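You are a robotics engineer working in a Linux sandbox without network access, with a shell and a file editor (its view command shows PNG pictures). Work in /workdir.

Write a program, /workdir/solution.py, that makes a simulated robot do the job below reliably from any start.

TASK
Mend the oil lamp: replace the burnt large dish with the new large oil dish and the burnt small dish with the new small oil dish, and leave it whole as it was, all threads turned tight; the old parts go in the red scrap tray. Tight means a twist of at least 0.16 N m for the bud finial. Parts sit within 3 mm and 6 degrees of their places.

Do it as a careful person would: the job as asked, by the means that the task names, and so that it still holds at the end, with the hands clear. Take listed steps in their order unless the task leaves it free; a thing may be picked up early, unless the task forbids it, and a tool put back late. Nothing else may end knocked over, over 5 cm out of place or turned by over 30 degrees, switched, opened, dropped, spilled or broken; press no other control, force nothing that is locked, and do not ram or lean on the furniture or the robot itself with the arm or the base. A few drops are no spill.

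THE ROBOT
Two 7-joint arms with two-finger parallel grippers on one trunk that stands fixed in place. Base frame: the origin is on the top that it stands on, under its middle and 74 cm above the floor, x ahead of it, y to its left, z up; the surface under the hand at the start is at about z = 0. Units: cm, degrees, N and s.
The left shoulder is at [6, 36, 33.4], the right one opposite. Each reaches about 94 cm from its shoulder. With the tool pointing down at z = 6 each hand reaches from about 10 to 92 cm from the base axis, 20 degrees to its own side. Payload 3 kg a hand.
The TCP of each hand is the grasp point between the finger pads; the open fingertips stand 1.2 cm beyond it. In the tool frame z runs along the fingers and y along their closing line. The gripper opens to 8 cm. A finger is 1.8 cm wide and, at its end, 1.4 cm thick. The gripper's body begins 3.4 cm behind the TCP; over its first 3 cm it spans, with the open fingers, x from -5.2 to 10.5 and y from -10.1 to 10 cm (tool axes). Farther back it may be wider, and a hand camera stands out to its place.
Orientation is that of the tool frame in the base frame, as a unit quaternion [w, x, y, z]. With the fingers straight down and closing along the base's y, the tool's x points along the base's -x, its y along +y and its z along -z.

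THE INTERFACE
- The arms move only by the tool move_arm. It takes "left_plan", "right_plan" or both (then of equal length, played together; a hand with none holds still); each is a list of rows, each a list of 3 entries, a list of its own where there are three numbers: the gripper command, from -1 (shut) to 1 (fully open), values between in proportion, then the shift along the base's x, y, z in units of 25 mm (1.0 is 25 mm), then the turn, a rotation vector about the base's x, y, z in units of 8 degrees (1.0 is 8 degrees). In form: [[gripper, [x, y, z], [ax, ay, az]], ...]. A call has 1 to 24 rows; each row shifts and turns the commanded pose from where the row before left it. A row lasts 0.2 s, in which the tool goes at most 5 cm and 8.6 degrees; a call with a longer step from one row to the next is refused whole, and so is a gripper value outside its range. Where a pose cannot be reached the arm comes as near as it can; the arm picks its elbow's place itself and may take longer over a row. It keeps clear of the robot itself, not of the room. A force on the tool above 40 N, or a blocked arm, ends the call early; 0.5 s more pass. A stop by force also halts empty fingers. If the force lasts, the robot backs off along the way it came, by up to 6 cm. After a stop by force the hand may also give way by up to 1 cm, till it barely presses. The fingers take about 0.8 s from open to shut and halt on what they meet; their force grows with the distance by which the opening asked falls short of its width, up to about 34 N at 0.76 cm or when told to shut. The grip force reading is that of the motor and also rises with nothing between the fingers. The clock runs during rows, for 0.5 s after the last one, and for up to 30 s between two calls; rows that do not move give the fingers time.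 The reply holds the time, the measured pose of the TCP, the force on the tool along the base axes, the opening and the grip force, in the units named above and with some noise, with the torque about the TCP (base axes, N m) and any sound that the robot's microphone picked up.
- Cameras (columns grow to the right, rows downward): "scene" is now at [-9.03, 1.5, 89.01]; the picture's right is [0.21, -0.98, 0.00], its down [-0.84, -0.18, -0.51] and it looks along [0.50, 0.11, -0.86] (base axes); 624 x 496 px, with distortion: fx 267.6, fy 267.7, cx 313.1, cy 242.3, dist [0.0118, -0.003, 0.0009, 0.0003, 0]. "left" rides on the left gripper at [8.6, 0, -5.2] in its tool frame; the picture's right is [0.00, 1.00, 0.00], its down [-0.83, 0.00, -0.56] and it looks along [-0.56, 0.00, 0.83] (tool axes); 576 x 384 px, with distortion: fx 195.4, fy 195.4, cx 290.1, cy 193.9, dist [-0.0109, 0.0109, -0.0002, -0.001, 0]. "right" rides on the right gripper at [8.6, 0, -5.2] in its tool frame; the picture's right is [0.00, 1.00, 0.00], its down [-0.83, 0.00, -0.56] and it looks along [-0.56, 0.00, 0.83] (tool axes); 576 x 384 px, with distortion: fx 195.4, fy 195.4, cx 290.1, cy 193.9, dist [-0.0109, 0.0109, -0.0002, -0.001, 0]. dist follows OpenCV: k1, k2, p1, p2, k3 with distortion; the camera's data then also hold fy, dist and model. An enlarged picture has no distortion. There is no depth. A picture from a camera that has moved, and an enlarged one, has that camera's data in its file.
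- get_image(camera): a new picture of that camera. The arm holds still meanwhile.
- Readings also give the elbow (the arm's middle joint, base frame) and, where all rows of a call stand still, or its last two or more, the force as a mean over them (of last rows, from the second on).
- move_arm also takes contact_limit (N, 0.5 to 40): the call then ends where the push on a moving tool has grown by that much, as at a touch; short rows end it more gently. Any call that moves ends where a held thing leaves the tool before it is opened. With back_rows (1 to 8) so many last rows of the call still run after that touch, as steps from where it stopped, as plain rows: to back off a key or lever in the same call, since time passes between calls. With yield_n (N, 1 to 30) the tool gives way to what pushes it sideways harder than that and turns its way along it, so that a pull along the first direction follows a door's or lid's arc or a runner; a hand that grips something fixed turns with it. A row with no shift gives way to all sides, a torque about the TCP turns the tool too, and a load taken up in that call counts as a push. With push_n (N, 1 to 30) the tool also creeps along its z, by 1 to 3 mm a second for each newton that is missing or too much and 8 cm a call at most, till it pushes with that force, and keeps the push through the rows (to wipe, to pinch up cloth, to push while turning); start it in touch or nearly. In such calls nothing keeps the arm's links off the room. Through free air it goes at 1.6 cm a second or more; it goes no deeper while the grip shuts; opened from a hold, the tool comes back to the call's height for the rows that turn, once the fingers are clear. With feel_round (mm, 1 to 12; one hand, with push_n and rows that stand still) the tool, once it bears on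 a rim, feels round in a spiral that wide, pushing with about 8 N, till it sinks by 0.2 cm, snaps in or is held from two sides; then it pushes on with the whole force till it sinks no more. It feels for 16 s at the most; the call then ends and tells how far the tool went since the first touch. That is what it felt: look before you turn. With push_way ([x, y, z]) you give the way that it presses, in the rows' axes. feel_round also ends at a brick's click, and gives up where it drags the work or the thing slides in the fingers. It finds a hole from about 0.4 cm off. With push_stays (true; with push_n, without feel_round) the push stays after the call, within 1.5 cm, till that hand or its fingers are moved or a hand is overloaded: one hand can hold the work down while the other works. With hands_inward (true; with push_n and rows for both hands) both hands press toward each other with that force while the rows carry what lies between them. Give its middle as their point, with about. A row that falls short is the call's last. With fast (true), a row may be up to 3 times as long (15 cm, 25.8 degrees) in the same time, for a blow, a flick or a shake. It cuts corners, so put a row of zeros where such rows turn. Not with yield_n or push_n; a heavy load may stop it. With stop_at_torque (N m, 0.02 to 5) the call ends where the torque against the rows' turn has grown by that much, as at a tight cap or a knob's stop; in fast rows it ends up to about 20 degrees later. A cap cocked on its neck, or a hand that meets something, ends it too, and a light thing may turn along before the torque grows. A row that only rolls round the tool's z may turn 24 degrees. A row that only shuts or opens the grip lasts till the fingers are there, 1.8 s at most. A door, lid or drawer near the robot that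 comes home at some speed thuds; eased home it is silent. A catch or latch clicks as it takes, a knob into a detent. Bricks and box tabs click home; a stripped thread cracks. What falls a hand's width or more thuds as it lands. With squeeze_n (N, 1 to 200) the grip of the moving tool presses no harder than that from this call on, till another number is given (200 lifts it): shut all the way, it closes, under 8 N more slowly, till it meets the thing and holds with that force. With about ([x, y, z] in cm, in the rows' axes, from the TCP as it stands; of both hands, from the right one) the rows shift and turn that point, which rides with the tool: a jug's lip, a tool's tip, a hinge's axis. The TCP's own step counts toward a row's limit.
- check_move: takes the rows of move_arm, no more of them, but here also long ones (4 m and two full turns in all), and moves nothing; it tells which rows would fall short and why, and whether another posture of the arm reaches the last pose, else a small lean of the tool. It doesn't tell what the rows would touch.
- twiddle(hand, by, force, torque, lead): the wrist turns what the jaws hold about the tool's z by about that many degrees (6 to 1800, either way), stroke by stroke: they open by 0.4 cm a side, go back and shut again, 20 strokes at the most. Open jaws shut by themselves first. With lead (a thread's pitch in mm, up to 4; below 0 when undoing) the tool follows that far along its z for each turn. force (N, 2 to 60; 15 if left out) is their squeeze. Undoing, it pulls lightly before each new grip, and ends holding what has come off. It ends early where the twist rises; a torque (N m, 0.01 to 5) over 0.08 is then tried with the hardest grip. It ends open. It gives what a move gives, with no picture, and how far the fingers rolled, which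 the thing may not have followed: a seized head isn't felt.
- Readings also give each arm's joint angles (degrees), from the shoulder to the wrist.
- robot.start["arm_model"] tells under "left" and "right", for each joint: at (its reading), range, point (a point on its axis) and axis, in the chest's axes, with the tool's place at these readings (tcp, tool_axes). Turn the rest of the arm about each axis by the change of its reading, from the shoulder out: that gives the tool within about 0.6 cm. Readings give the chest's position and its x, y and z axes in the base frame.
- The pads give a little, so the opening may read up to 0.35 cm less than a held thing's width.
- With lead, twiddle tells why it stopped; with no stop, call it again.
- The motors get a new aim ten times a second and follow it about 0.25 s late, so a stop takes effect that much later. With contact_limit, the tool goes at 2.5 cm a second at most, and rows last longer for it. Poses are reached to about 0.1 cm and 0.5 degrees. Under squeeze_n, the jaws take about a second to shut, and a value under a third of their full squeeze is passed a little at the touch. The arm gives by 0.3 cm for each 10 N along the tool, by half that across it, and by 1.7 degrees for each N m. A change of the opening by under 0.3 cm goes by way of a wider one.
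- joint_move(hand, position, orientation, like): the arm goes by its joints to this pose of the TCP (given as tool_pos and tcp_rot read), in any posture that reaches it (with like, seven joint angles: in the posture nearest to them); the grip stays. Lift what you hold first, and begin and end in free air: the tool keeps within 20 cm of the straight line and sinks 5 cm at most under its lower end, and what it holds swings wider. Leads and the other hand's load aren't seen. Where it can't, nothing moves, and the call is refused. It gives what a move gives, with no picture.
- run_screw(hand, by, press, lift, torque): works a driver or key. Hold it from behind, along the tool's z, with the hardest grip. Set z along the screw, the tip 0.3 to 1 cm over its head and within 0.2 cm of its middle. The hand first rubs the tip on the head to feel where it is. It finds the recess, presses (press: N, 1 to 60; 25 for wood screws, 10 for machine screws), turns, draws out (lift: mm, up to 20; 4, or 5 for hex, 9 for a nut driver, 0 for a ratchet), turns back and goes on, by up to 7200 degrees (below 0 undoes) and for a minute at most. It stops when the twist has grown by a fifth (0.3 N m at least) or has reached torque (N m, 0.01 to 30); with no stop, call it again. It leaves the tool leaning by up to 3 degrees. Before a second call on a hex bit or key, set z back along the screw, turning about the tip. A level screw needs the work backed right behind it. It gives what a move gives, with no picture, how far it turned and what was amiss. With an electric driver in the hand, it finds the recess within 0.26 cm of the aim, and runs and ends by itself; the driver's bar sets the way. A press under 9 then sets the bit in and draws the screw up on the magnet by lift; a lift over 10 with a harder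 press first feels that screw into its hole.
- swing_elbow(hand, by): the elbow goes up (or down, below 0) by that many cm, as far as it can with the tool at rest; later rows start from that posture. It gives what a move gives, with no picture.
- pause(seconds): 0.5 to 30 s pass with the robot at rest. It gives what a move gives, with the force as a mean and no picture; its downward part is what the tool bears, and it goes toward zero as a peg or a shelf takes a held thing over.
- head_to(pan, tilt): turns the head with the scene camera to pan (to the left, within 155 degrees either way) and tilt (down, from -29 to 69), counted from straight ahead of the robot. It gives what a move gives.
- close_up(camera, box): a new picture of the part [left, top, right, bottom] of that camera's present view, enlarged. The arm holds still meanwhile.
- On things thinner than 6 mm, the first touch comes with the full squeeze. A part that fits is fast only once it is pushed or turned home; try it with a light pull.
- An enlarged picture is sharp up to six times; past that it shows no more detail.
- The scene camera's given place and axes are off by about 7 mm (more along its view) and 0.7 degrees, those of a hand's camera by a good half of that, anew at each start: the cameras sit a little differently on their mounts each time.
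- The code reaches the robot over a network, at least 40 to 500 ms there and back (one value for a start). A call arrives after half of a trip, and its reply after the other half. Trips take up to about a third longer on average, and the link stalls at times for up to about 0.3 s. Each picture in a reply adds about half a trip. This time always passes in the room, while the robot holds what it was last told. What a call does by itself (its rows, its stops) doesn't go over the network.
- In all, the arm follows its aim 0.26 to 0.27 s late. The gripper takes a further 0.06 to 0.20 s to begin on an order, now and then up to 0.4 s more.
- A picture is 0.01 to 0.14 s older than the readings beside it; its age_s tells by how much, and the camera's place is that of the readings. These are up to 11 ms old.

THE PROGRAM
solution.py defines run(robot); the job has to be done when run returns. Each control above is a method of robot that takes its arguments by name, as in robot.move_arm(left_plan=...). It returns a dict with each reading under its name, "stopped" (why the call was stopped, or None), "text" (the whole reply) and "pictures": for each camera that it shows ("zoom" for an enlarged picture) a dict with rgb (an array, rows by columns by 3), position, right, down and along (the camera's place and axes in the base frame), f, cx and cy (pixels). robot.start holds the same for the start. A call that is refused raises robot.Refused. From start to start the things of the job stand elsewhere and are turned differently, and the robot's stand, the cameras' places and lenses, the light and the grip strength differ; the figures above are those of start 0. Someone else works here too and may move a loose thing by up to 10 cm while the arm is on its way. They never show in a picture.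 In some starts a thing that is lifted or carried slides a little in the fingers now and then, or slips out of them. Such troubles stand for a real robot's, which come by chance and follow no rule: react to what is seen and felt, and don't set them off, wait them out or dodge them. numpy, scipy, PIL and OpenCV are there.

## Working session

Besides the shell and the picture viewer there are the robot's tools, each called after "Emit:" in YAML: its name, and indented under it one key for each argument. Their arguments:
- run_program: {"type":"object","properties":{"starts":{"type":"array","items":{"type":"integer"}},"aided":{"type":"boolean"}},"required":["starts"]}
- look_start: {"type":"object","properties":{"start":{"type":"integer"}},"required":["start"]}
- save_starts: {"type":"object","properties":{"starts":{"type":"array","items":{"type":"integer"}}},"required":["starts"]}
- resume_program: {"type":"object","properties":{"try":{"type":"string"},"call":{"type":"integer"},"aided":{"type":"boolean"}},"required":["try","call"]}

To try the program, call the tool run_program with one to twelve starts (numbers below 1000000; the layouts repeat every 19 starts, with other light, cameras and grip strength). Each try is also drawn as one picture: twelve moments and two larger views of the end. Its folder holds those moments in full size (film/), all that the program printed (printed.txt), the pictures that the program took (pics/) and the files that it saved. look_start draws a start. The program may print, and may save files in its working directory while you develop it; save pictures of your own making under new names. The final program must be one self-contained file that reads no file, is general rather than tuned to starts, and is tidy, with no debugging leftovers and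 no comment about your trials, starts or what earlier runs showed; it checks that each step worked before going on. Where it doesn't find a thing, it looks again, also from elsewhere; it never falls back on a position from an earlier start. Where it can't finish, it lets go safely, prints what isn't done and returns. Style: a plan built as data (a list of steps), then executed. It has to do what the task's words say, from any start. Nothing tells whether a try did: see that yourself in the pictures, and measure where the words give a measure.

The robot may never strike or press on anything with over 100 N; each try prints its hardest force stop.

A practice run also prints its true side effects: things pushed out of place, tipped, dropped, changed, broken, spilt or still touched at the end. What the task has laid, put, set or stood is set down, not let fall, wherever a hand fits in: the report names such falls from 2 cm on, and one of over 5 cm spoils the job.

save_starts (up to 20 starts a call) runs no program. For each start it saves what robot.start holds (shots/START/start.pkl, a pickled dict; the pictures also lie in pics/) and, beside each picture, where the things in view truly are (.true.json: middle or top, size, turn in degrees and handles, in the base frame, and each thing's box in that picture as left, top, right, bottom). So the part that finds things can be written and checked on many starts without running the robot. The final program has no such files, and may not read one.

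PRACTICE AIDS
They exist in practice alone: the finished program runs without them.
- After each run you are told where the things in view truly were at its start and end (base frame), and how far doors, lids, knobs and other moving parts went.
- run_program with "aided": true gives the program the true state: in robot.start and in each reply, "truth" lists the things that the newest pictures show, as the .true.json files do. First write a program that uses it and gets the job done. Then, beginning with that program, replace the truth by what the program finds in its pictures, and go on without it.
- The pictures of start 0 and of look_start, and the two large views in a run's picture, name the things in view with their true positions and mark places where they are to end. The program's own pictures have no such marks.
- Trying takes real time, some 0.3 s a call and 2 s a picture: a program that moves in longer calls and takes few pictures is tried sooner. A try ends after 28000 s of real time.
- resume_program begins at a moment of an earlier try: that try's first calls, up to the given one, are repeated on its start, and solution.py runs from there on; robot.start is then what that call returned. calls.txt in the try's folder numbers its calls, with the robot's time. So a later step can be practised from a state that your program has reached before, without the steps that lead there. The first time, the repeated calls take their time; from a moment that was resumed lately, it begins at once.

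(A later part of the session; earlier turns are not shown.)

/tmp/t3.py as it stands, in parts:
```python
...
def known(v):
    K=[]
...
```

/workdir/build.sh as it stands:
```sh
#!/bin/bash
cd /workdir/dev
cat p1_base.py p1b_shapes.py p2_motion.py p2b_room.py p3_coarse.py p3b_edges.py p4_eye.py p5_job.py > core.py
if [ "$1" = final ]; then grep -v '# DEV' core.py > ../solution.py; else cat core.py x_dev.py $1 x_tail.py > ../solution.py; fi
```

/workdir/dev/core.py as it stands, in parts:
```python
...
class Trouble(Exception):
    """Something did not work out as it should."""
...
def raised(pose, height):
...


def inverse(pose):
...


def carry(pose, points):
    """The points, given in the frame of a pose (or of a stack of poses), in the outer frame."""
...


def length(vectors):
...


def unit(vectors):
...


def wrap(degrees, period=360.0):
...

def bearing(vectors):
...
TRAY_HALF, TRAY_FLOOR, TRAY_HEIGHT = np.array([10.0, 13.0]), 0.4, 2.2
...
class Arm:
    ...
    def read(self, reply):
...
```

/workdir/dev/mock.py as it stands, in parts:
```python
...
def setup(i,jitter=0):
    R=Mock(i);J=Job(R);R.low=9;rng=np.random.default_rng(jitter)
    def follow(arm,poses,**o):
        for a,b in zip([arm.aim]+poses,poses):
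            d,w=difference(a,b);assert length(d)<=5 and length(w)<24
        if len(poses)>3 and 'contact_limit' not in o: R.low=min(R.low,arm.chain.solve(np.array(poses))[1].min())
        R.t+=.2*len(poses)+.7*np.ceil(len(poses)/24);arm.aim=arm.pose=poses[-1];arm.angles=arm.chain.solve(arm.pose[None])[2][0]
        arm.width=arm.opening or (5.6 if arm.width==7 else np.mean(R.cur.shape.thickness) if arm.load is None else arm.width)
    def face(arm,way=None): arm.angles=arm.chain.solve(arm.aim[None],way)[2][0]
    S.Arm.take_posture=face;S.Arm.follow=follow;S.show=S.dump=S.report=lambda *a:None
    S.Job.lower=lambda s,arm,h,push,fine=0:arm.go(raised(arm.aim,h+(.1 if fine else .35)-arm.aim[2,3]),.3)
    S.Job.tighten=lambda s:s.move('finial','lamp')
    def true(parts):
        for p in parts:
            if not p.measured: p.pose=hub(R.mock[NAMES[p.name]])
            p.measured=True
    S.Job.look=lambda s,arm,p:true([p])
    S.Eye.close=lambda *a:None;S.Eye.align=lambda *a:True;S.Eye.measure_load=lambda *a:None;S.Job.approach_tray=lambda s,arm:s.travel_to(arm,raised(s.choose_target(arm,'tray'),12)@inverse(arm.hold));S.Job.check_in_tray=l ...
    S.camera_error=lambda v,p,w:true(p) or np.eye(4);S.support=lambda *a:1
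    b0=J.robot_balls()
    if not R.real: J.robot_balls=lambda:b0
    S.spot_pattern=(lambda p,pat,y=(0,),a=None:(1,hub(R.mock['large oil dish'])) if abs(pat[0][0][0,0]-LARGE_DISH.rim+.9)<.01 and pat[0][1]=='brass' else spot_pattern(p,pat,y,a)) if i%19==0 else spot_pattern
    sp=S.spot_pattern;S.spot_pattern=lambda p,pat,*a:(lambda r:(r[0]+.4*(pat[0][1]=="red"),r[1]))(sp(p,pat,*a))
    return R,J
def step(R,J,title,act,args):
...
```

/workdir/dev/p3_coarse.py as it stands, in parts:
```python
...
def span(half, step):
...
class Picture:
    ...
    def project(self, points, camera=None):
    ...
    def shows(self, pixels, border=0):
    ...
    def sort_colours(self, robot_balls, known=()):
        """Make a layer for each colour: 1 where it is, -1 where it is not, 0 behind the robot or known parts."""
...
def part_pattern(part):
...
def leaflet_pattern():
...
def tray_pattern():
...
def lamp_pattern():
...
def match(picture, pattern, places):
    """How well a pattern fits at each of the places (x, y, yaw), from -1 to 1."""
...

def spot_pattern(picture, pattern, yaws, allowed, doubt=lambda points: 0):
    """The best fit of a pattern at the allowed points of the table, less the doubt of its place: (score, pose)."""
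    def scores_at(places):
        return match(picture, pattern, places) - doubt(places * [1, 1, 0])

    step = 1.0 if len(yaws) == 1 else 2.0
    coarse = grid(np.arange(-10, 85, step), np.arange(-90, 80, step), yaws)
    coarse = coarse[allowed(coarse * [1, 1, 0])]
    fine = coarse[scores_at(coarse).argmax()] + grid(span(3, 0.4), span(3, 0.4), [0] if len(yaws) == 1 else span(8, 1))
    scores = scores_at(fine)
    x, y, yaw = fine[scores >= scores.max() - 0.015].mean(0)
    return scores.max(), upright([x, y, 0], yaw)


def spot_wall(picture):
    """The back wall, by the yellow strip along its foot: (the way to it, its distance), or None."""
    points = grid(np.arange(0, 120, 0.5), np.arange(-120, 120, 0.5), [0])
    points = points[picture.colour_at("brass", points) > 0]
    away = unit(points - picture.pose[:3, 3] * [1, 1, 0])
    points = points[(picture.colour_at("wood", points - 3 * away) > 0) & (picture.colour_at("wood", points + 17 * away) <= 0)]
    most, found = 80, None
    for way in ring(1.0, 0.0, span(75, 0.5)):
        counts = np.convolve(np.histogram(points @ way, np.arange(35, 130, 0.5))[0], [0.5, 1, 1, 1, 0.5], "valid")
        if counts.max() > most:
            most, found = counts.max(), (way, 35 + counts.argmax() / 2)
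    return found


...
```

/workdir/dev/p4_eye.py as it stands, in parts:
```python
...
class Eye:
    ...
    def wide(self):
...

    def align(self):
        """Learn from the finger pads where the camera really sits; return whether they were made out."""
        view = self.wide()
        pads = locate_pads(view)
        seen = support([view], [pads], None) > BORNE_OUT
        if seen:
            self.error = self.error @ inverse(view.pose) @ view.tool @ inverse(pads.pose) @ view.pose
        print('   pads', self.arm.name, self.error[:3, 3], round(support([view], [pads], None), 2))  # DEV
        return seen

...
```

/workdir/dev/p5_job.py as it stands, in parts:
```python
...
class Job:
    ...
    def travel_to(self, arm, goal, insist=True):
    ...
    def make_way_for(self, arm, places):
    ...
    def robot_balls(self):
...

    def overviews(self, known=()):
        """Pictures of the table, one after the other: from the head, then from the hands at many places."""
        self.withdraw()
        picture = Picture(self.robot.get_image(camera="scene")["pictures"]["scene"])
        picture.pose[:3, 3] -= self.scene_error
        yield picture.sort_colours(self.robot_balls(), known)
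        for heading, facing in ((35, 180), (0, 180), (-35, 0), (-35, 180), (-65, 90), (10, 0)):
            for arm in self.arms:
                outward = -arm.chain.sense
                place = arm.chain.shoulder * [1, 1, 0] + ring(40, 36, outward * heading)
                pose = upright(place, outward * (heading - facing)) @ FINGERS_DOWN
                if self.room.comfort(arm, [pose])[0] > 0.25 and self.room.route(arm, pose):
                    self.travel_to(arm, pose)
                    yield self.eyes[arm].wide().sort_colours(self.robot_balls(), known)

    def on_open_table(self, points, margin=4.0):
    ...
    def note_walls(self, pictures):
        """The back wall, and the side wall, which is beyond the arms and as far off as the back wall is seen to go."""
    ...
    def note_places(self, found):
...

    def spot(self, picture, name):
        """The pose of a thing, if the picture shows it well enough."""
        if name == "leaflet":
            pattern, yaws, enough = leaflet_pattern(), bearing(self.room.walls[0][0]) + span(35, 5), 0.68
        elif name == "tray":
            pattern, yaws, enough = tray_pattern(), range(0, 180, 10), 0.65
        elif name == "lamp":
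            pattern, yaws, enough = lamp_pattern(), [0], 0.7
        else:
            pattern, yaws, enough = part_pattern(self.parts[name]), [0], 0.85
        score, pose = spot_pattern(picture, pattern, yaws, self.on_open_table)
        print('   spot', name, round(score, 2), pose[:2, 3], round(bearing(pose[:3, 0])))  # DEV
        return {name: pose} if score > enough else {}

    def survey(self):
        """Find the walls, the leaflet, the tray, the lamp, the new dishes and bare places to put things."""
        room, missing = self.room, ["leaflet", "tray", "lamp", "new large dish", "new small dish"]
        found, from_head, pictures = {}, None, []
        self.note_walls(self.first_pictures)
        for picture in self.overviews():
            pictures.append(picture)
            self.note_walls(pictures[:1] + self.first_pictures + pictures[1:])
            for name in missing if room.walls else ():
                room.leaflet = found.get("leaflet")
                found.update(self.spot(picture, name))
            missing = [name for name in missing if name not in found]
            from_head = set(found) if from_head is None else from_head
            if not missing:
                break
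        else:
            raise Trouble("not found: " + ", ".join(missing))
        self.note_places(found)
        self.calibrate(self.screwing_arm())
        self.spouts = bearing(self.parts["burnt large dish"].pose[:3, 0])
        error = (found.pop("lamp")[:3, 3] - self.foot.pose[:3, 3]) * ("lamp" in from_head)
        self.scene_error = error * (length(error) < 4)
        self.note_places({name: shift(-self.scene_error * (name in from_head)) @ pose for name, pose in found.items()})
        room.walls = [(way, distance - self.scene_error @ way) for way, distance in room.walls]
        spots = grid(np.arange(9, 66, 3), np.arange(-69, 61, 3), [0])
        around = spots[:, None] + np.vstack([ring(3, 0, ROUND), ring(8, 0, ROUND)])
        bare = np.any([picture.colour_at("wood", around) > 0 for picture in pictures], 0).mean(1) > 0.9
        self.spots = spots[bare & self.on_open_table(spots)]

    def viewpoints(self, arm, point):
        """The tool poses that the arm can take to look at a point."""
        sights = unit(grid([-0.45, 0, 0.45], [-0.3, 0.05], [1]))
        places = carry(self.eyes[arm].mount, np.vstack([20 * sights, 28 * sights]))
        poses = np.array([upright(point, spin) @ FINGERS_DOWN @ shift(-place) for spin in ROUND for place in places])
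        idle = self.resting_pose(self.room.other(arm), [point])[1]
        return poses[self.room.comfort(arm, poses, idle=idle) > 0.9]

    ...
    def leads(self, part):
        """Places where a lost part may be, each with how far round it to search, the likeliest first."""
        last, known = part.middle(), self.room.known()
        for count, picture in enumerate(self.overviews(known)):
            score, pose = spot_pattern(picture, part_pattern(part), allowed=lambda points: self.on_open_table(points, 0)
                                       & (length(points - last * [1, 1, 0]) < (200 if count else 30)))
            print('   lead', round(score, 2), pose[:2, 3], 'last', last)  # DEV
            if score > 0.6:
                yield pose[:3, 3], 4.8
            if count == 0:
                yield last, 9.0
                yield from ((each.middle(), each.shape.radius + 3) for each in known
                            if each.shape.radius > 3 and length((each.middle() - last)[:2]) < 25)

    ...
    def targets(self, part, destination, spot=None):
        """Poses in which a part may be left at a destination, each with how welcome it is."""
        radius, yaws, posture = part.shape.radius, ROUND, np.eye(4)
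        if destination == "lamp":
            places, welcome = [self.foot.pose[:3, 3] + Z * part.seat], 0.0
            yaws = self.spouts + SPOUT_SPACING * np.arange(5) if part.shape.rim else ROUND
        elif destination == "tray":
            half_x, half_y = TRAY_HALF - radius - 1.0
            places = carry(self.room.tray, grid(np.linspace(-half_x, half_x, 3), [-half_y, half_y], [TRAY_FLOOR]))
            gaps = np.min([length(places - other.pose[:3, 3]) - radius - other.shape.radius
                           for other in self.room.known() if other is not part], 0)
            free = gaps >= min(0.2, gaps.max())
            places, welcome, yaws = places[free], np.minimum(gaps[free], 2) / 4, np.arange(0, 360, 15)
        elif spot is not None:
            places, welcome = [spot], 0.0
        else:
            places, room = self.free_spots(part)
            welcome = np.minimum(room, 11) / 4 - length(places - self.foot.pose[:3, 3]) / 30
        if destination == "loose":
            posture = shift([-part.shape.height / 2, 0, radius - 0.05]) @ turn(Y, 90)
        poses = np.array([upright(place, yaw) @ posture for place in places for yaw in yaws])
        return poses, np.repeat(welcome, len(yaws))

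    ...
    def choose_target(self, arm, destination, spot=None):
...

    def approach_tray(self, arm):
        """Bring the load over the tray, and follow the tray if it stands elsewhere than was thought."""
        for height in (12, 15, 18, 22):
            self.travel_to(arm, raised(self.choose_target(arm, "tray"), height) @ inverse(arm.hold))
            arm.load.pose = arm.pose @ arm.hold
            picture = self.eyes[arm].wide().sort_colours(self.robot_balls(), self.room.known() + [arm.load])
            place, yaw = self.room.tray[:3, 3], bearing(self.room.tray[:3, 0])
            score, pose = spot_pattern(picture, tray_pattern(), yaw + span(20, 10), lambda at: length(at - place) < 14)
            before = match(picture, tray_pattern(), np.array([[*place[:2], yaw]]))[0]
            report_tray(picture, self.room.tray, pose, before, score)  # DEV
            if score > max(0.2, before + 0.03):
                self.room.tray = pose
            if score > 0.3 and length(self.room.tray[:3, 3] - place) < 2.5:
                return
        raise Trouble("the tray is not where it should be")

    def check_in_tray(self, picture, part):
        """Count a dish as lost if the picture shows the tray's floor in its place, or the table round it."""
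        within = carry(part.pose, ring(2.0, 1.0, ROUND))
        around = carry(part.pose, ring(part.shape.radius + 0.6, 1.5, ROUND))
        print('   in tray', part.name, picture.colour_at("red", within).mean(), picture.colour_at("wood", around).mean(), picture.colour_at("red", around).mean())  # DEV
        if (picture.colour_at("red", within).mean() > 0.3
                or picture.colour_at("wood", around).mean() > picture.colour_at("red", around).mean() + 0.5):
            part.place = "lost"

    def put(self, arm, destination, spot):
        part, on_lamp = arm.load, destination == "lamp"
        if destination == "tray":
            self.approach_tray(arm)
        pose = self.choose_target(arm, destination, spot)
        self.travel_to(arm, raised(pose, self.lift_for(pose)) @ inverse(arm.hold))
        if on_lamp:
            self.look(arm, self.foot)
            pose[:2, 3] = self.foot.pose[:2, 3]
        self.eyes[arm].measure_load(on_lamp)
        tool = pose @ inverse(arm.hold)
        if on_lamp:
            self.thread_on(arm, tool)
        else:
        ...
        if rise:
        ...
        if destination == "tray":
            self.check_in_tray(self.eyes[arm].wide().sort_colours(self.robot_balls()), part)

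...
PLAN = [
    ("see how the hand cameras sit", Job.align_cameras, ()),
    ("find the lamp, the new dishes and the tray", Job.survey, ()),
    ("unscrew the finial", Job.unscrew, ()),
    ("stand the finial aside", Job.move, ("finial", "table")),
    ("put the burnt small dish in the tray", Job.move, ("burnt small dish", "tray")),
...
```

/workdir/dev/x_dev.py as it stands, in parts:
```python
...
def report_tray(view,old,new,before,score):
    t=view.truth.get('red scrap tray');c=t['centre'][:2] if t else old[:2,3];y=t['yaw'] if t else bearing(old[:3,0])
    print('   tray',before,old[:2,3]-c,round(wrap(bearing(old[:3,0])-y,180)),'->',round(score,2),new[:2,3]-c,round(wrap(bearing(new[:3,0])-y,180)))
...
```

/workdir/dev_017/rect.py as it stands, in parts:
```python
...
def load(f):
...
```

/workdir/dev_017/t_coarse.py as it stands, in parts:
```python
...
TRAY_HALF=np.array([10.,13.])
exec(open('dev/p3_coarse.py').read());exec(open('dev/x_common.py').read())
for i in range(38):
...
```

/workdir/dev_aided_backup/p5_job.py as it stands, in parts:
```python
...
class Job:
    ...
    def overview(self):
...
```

```bash
cd /workdir && python3 - <<'E'
p='dev/p3_coarse.py';s=open(p).read()
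s=s.replace("doubt=lambda points: 0","doubt=lambda places: 0").replace("doubt(places * [1, 1, 0])","doubt(places)")
open(p,'w').write(s)
p='dev/p5_job.py';s=open(p).read()
a=s.index('    def approach_tray(');b=s.index('    def check_in_tray')
s=s[:a]+'''    def approach_tray(self, arm):
        """Bring the load over the tray, and follow the tray if it stands elsewhere than was thought."""
        for height in (12, 15, 18, 22):
            self.travel_to(arm, raised(self.choose_target(arm, "tray"), height) @ inverse(arm.hold))
            arm.load.pose = arm.pose @ arm.hold
            picture = self.overview(arm, self.room.known() + [arm.load])
            before = self.room.tray
            score, self.room.tray = follow_tray(picture, before)
            report_tray(picture, before, self.room.tray, 0, score)  # DEV
            if score > 0.27 and length(self.room.tray[:3, 3] - before[:3, 3]) < 2.5:
                return
        raise Trouble("the tray is not where it should be")

'''+s[b:]
s=s.replace("self.check_in_tray(self.eyes[arm].wide().sort_colours(self.robot_balls()), part)","self.check_in_tray(self.overview(arm), part)")
s=s.replace("yield self.eyes[arm].wide().sort_colours(self.robot_balls(), known)","yield self.overview(arm, known)")
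s=s.replace('''    def overviews(self''','''    def overview(self, arm, known=()):
        return self.eyes[arm].wide().sort_colours(self.robot_balls(), known)

    def overview_of(self, point):
        """A picture of a point of the table and all round it, from high up; None if no hand has room for that."""
        options = [(arm, pose) for arm in self.arms for pose in self.viewpoints(arm, point, (36, 44))
                   if pose[2, 3] > 28]
        if not options:
            return None
        arm, pose = min(options, key=lambda option: self.eyes[option[0]].off_centre(option[1], point))
        self.make_way_for(arm, [point])
        self.travel_to(arm, pose)
        return self.overview(arm)

    def overviews(self''')
a=s.index('    def spot(self');b=s.index('        self.note_places(found)')
s=s[:a]+'''    def spot(self, picture, name, again=True):
        """The pose of a thing and the picture that shows it, or None. What shows only in part is looked at again."""
        if name == "leaflet":
            pattern, yaws, enough = leaflet_pattern(), bearing(self.room.walls[0][0]) + span(35, 5), 0.68
        elif name == "tray":
            pattern, yaws, enough = tray_pattern(), range(0, 180, 10), 0.65
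        elif name == "lamp":
            pattern, yaws, enough = lamp_pattern(), [0], 0.7
        else:
            pattern, yaws, enough = part_pattern(self.parts[name]), [0], 0.85
        score, pose = spot_pattern(picture, pattern, yaws, self.on_open_table)
        print('   spot', name, round(score, 2), pose[:2, 3], round(bearing(pose[:3, 0])), again)  # DEV
        if score > enough:
            return pose, picture
        picture = self.overview_of(pose[:3, 3]) if again and score > enough - 0.38 else None
        return picture and self.spot(picture, name, False)

    def survey(self):
        """Find the walls, the leaflet, the tray, the lamp, the new dishes and bare places to put things."""
        room, missing = self.room, ["leaflet", "tray", "lamp", "new large dish", "new small dish"]
        found, sources, pictures = {}, {}, []
        self.note_walls(self.first_pictures)
        for picture in self.overviews():
            pictures.append(picture)
            self.note_walls(pictures[:1] + self.first_pictures + pictures[1:])
            for name in missing if room.walls else ():
                room.leaflet = found.get("leaflet")
                sighting = self.spot(picture, name)
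                if sighting:
                    found[name], sources[name] = sighting
            missing = [name for name in missing if name not in found]
            if not missing:
                break
        else:
            raise Trouble("not found: " + ", ".join(missing))
        from_head = [name for name in found if sources[name] is pictures[0]]
        pictures += sources.values()
'''+s[b:]
s=s.replace('''    def viewpoints(self, arm, point):
        """The tool poses that the arm can take to look at a point."""''','''    def viewpoints(self, arm, point, distances=(20, 28)):
        """The tool poses that the arm can take to look at a point."""''')
s=s.replace("np.vstack([20 * sights, 28 * sights])","np.vstack([distance * sights for distance in distances])")
s=s.replace("""            score, pose = spot_pattern(picture, part_pattern(part), allowed=lambda points: self.on_open_table(points, 0)
                                       & (length(points - last * [1, 1, 0]) < (200 if count else 30)))""","""            score, pose = spot_pattern(picture, part_pattern(part), [0], lambda points: self.on_open_table(points, 0)
                                       & (length(points - last * [1, 1, 0]) < (200 if count else 30)))""")
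s=s.replace("half_x, half_y = TRAY_HALF - radius - 1.0","half_x, half_y = TRAY_HALF - radius - 1.4")
open(p,'w').write(s)
p='dev/p3_coarse.py';s=open(p).read()
s=s.replace('''def spot_wall''','''def follow_tray(picture, pose):
    """Where the tray is, given the pose it had: (score, pose). That pose stands unless the picture speaks against it."""
    place, yaw = pose[:3, 3], bearing(pose[:3, 0])
    score, moved = spot_pattern(picture, tray_pattern(), yaw + span(20, 10), lambda points: length(points - place) < 14,
                                lambda places: 0.012 * length((places - [*place[:2], yaw]) * [1, 1, 0.2]))
    unmoved = match(picture, tray_pattern(), np.array([[*place[:2], yaw]]))[0]
    return (score, moved) if score > max(0.2, unmoved + 0.02) else (unmoved, pose)


def spot_wall''')
open(p,'w').write(s)
p='dev/p4_eye.py';s=open(p).read()
s=s.replace('''    def align(self)''','''    def off_centre(self, tool, point):
        """How far a point would be, with the tool in a pose, from the middle of the view above the fingers."""
        return length(unit(carry(inverse(tool @ self.mount), point[None])[0]) - unit(np.array([0, -0.25, 1])))

    def align(self)''')
open(p,'w').write(s)
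E
./build.sh; cat > /tmp/t4.py <<'E'
import sys;sys.argv=sys.argv[:1];sys.path.insert(0,'dev')
from mock import *
for i in range(19):
    R,J=setup(i);step(R,J,*PLAN[1]);out=[]
    for name,P in [('tray',J.room.tray),('lamp',J.foot.pose),('L',J.parts['new large dish'].pose),('S',J.parts['new small dish'].pose),('leaf',J.room.leaflet)]:
        pt=P[:3,3]
        o=[(a,p) for a in J.arms for p in J.viewpoints(a,pt,(36,44)) if p[2,3]>28]
        if o:
            a,p=min(o,key=lambda q:J.eyes[q[0]].off_centre(q[1],pt));e=J.eyes[a]
            vis=e.lens.shows(e.lens.project(carry(P,tray_pattern()[0][0]),p@e.mount)).mean()
            out.append(f'{name} {len(o)} {e.off_centre(p,pt):.2f}'+(f' vis {vis:.2f}' if name=='tray' else ''))
        else: out.append(name+' NONE')
    print(i,*out,sep=' | ')
E
OPENBLAS_NUM_THREADS=1 python3 /tmp/t4.py
```

```text
0 | tray 44 0.05 vis 1.00 | lamp 48 0.05 | L 13 0.05 | S 51 0.05 | leaf 35 0.05
1 | tray 45 0.05 vis 1.00 | lamp 64 0.05 | L 50 0.05 | S 6 0.29 | leaf 35 0.05
2 | tray 45 0.05 vis 1.00 | lamp 65 0.05 | L 28 0.05 | S 49 0.05 | leaf 31 0.05
3 | tray 30 0.05 vis 1.00 | lamp 59 0.05 | L 46 0.05 | S 74 0.05 | leaf 25 0.05
4 | tray 45 0.05 vis 1.00 | lamp 53 0.05 | L 48 0.05 | S 7 0.29 | leaf 35 0.05
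5 | tray 15 0.05 vis 1.00 | lamp 43 0.05 | L 35 0.05 | S 43 0.05 | leaf 28 0.05
6 | tray 45 0.05 vis 1.00 | lamp 45 0.05 | L 37 0.05 | S 52 0.05 | leaf 36 0.05
7 | tray 23 0.05 vis 1.00 | lamp 52 0.05 | L 58 0.05 | S 43 0.05 | leaf 52 0.05
8 | tray 45 0.05 vis 1.00 | lamp 43 0.05 | L 28 0.05 | S 49 0.05 | leaf 43 0.05
9 | tray 23 0.05 vis 1.00 | lamp 54 0.05 | L 64 0.05 | S 50 0.05 | leaf 32 0.05
10 | tray 29 0.05 vis 1.00 | lamp 42 0.05 | L 42 0.05 | S 30 0.05 | leaf 41 0.05
11 | tray 30 0.05 vis 1.00 | lamp 67 0.05 | L 70 0.05 | S 46 0.05 | leaf 25 0.05
12 | tray 61 0.05 vis 1.00 | lamp 70 0.05 | L 45 0.05 | S 23 0.05 | leaf 27 0.05
13 | tray 45 0.05 vis 1.00 | lamp 67 0.05 | L 41 0.05 | S 28 0.05 | leaf 39 0.05
14 | tray 30 0.05 vis 1.00 | lamp 46 0.05 | L 44 0.05 | S 46 0.05 | leaf 34 0.05
15 | tray 31 0.05 vis 1.00 | lamp 39 0.05 | L 53 0.05 | S 60 0.05 | leaf 43 0.05
16 | tray 19 0.05 vis 1.00 | lamp 24 0.05 | L 37 0.05 | S 44 0.05 | leaf 25 0.05
17 | tray 16 0.05 vis 1.00 | lamp 47 0.05 | L 51 0.05 | S 45 0.05 | leaf 39 0.05
18 | tray 23 0.05 vis 1.00 | lamp 42 0.05 | L 52 0.05 | S 44 0.05 | leaf 41 0.05
```

```bash
cd /workdir && sed -i 's/if pose\[2, 3\] > 28\]/if pose[2, 3] > 30]/' dev/p5_job.py && sed -i 's/S.Job.check_in_tray=lambda \*a:None;/S.Job.check_in_tray=S.Job.overview_of=lambda *a:None;/' dev/mock.py && ./build.sh && cat > /tmp/t5.py <<'E'
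import sys;A=sys.argv[1:];sys.argv=sys.argv[:1];sys.path.insert(0,'dev')
from mock import *
out=[]
for i in range(int(A[0]),95,2):
    R,J=setup(i);buf=io.StringIO()
    try:
        with contextlib.redirect_stdout(buf): J.survey()
    except Exception as e: print(i,'FAIL',e,buf.getvalue());continue
    sc={}
    for l in buf.getvalue().split('\n'):
        if l.startswith('   spot'): sc[l[8:l.index('[')].rsplit(' ',2)[0]]=float(l[:l.index('[')].split()[-1])
    t=R.mock['leaflet'];L=J.room.leaflet;T=R.mock.get('red scrap tray')
    out.append([i,sc['leaflet'],sc['tray']-.4,sc['lamp'],sc['new large dish'],sc['new small dish'],length(L[:2,3]-t['centre'][:2]),abs(wrap(bearing(L[:3,0])-t['yaw']-90)),length(J.room.tray[:2,3]-T['centre'][:2]) if T and sc['tray']>1.05 else 0,abs(wrap(bearing(J.room.tray[:3,0])-T['yaw'],180)) if T and sc['tray']>1.05 else 0])
print(np.percentile(out,[0,10,50,90,100],axis=0))
E
export OPENBLAS_NUM_THREADS=1; python3 /tmp/t5.py 0 & python3 /tmp/t5.py 1; wait
```

```text
[[ 1.    0.71  0.38  0.8   1.    1.    0.17  0.    0.    0.  ]
 [10.2   0.86  0.6   0.87  1.    1.    0.28  0.17  0.    0.  ]
 [47.    0.95  0.88  0.9   1.    1.    0.79  1.12  0.63  0.56]
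 [83.8   1.    0.95  0.97  1.    1.    2.01  2.96  1.49  3.  ]
 [93.    1.    1.    1.    1.    1.    5.03  4.42  1.85  5.43]]
[[ 0.    0.84  0.42  0.8   1.    1.    0.06  0.    0.    0.  ]
 [ 9.4   0.88  0.56  0.86  1.    1.    0.27  0.26  0.    0.  ]
 [47.    0.96  0.91  0.9   1.    1.    0.78  0.96  0.68  0.32]
 [84.6   1.    0.96  0.97  1.    1.    2.68  3.27  1.29  2.15]
 [94.    1.    1.    0.97  1.    1.    3.81 11.25  1.7   8.  ]]
```

```bash
cd /workdir && for s in 14 50; do grep -v "posture\|bulge\|STOP" runs/032_start$s/log.txt | grep -B12 -A12 "does not go over" | cut -c1-110; echo; done; grep -B3 -A2 "de 23.9" runs/032_start47/angles.txt | tr -s ' '
```

```text
new small dish left lamp None 1.86
   v40 new small dish table sup 0.78 0.78 err [ 0.07 -0.05  0.  ] lean 0.0/0
new small dish left lamp None 1.86
   v41 new small dish table sup 0.82 0.82 err [ 0.06 -0.02 -0.  ] lean 0.0/0
   at grip F [-0.8 -0.2 -0.2] w 1.26 
   v42 new small dish hand sup 0.87 0.87 err [ 0.06 -0.06  0.01] lean 2.2/2
   v43 stem lamp sup 0.86 0.83 err [ 0.   -0.04  0.  ] lean 0.0/0
   v44 new small dish hand sup 0.87 0.87 err [0.01 0.06 0.1 ] lean 1.3/1
   v45 new small dish hand sup 0.75 0.75 err [-0.01  0.05  0.09] lean 1.2/1
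   lower 0.79 F [ 0.1  0.2 -0.1] w 0.27 : the force on the tool changed 
   lower 0.78 F [ 0.   0.2 -0.2] w 0.27 : the force on the tool changed 
   lower 0.78 F [ 0.3 -0.4  0. ] w 0.27 : the force on the tool changed 
Trouble: the new small dish does not go over the rod
   v46 stem lamp sup 0.86 0.84 err [-0.   -0.04  0.  ] lean 0.0/0
   v47 new small dish hand sup 0.85 0.85 err [-0.05  0.07  0.05] lean 0.7/1
   v48 new small dish hand sup 0.75 0.75 err [-0.06  0.06  0.04] lean 1.0/1
   lower 0.66 F [ 0.1 -0.1 -1.4] w 0.27 : the force on the tool changed 
   lower -0.14 F [-0.6  0.5 -1.9] w 0.27 
   lower 0.45 F [0.3 0.8 0.7] w 0.27 : the force on the tool changed 
   v49 new small dish lamp sup 0.82 0.82 err [ 0.07 -0.09  0.  ] lean 0.0/0
== screw the finial on tight 476.4 334.3
finial left lamp None 2.47
   v50 finial table sup 0.85 0.85 err [ 0.07  0.04 -0.  ] lean 0.0/0
   at grip F [-0.6 -0.6  0.3] w 3.62 
   v51 finial hand sup 0.87 0.87 err [ 0.11 -0.01 -0.01] lean 0.6/0

== fit the new small dish 317.7 153.6
new small dish left lamp None 1.86
   v39 new small dish table sup 0.78 0.78 err [ 0.05 -0.08 -0.  ] lean 0.0/0
new small dish left lamp None 1.86
   v40 new small dish table sup 0.84 0.84 err [ 0.07 -0.06  0.  ] lean 0.0/0
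   at grip F [ 0.5 -1.  -0.3] w 1.29 
   v41 new small dish hand sup 0.86 0.86 err [0.07 0.02 0.07] lean 2.5/2
   v42 stem lamp sup 0.84 0.85 err [-0.03 -0.03  0.  ] lean 0.0/0
   v43 new small dish hand sup 0.89 0.89 err [ 0.   -0.02  0.1 ] lean 0.5/0
   v44 new small dish hand sup 0.78 0.78 err [-0.   -0.05  0.06] lean 0.2/0
   lower 0.94 F [ 0.4 -0.5  0.5] w 0.25 : the force on the tool changed 
   lower 0.94 F [1.7 0.5 0.9] w 0.25 : the force on the tool changed 
Trouble: the new small dish does not go over the rod
   v45 stem lamp sup 0.82 0.86 err [-0.02 -0.05  0.  ] lean 0.0/0
   v46 new small dish hand sup 0.87 0.87 err [0.04 0.03 0.04] lean 2.7/3
   v47 new small dish hand sup 0.79 0.79 err [0.02 0.02 0.02] lean 2.9/3
   lower -0.07 F [ 0.  -0.5 -1.2] w 0.24 
   lower 0.39 F [ 0.3  0.  -0.6] w 0.24 : the force on the tool changed 
   v48 new small dish lamp sup 0.82 0.83 err [ 0.01 -0.08  0.  ] lean 0.0/0
== screw the finial on tight 363.2 153.6
finial left lamp None 2.67
   v49 finial table sup 0.88 0.88 err [ 0.08 -0.01 -0.  ] lean 0.0/0
   at grip F [-0.5  0.6  0.6] w 3.55 
   v50 finial hand sup 0.92 0.92 err [ 0.06 -0.08 -0.01] lean 0.3/0
   v51 new small dish lamp sup 0.84 0.88 err [ 0.02 -0.01  0.  ] lean 0.0/0

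366.4 left [ 32. -26. 7.] [ 37 65 52 79 -64 84 -116] dq 51 de 13.5 lower put
367.6 left [ 32. -26. 7.] [ 37 64 52 80 -64 84 -116] dq 51 de 13.5 rest set_jaws
370.1 left [ 32. -26. 15.] [ 34 58 58 80 -62 91 -118] dq 58 de 13.9 let_go put
373.9 left [39. -3. 9.] [ -20 50 67 130 -66 51 -118] dq 69 de 23.9 cross travel_to
375.4 left [39. -3. 9.] [ -3 31 49 132 -44 34 -130] dq 52 de 13.2 cross travel_to
377.0 left [39. -3. 9.] [ 22 22 26 134 -21 27 -145] dq 28 de 5.7 cross travel_to
```

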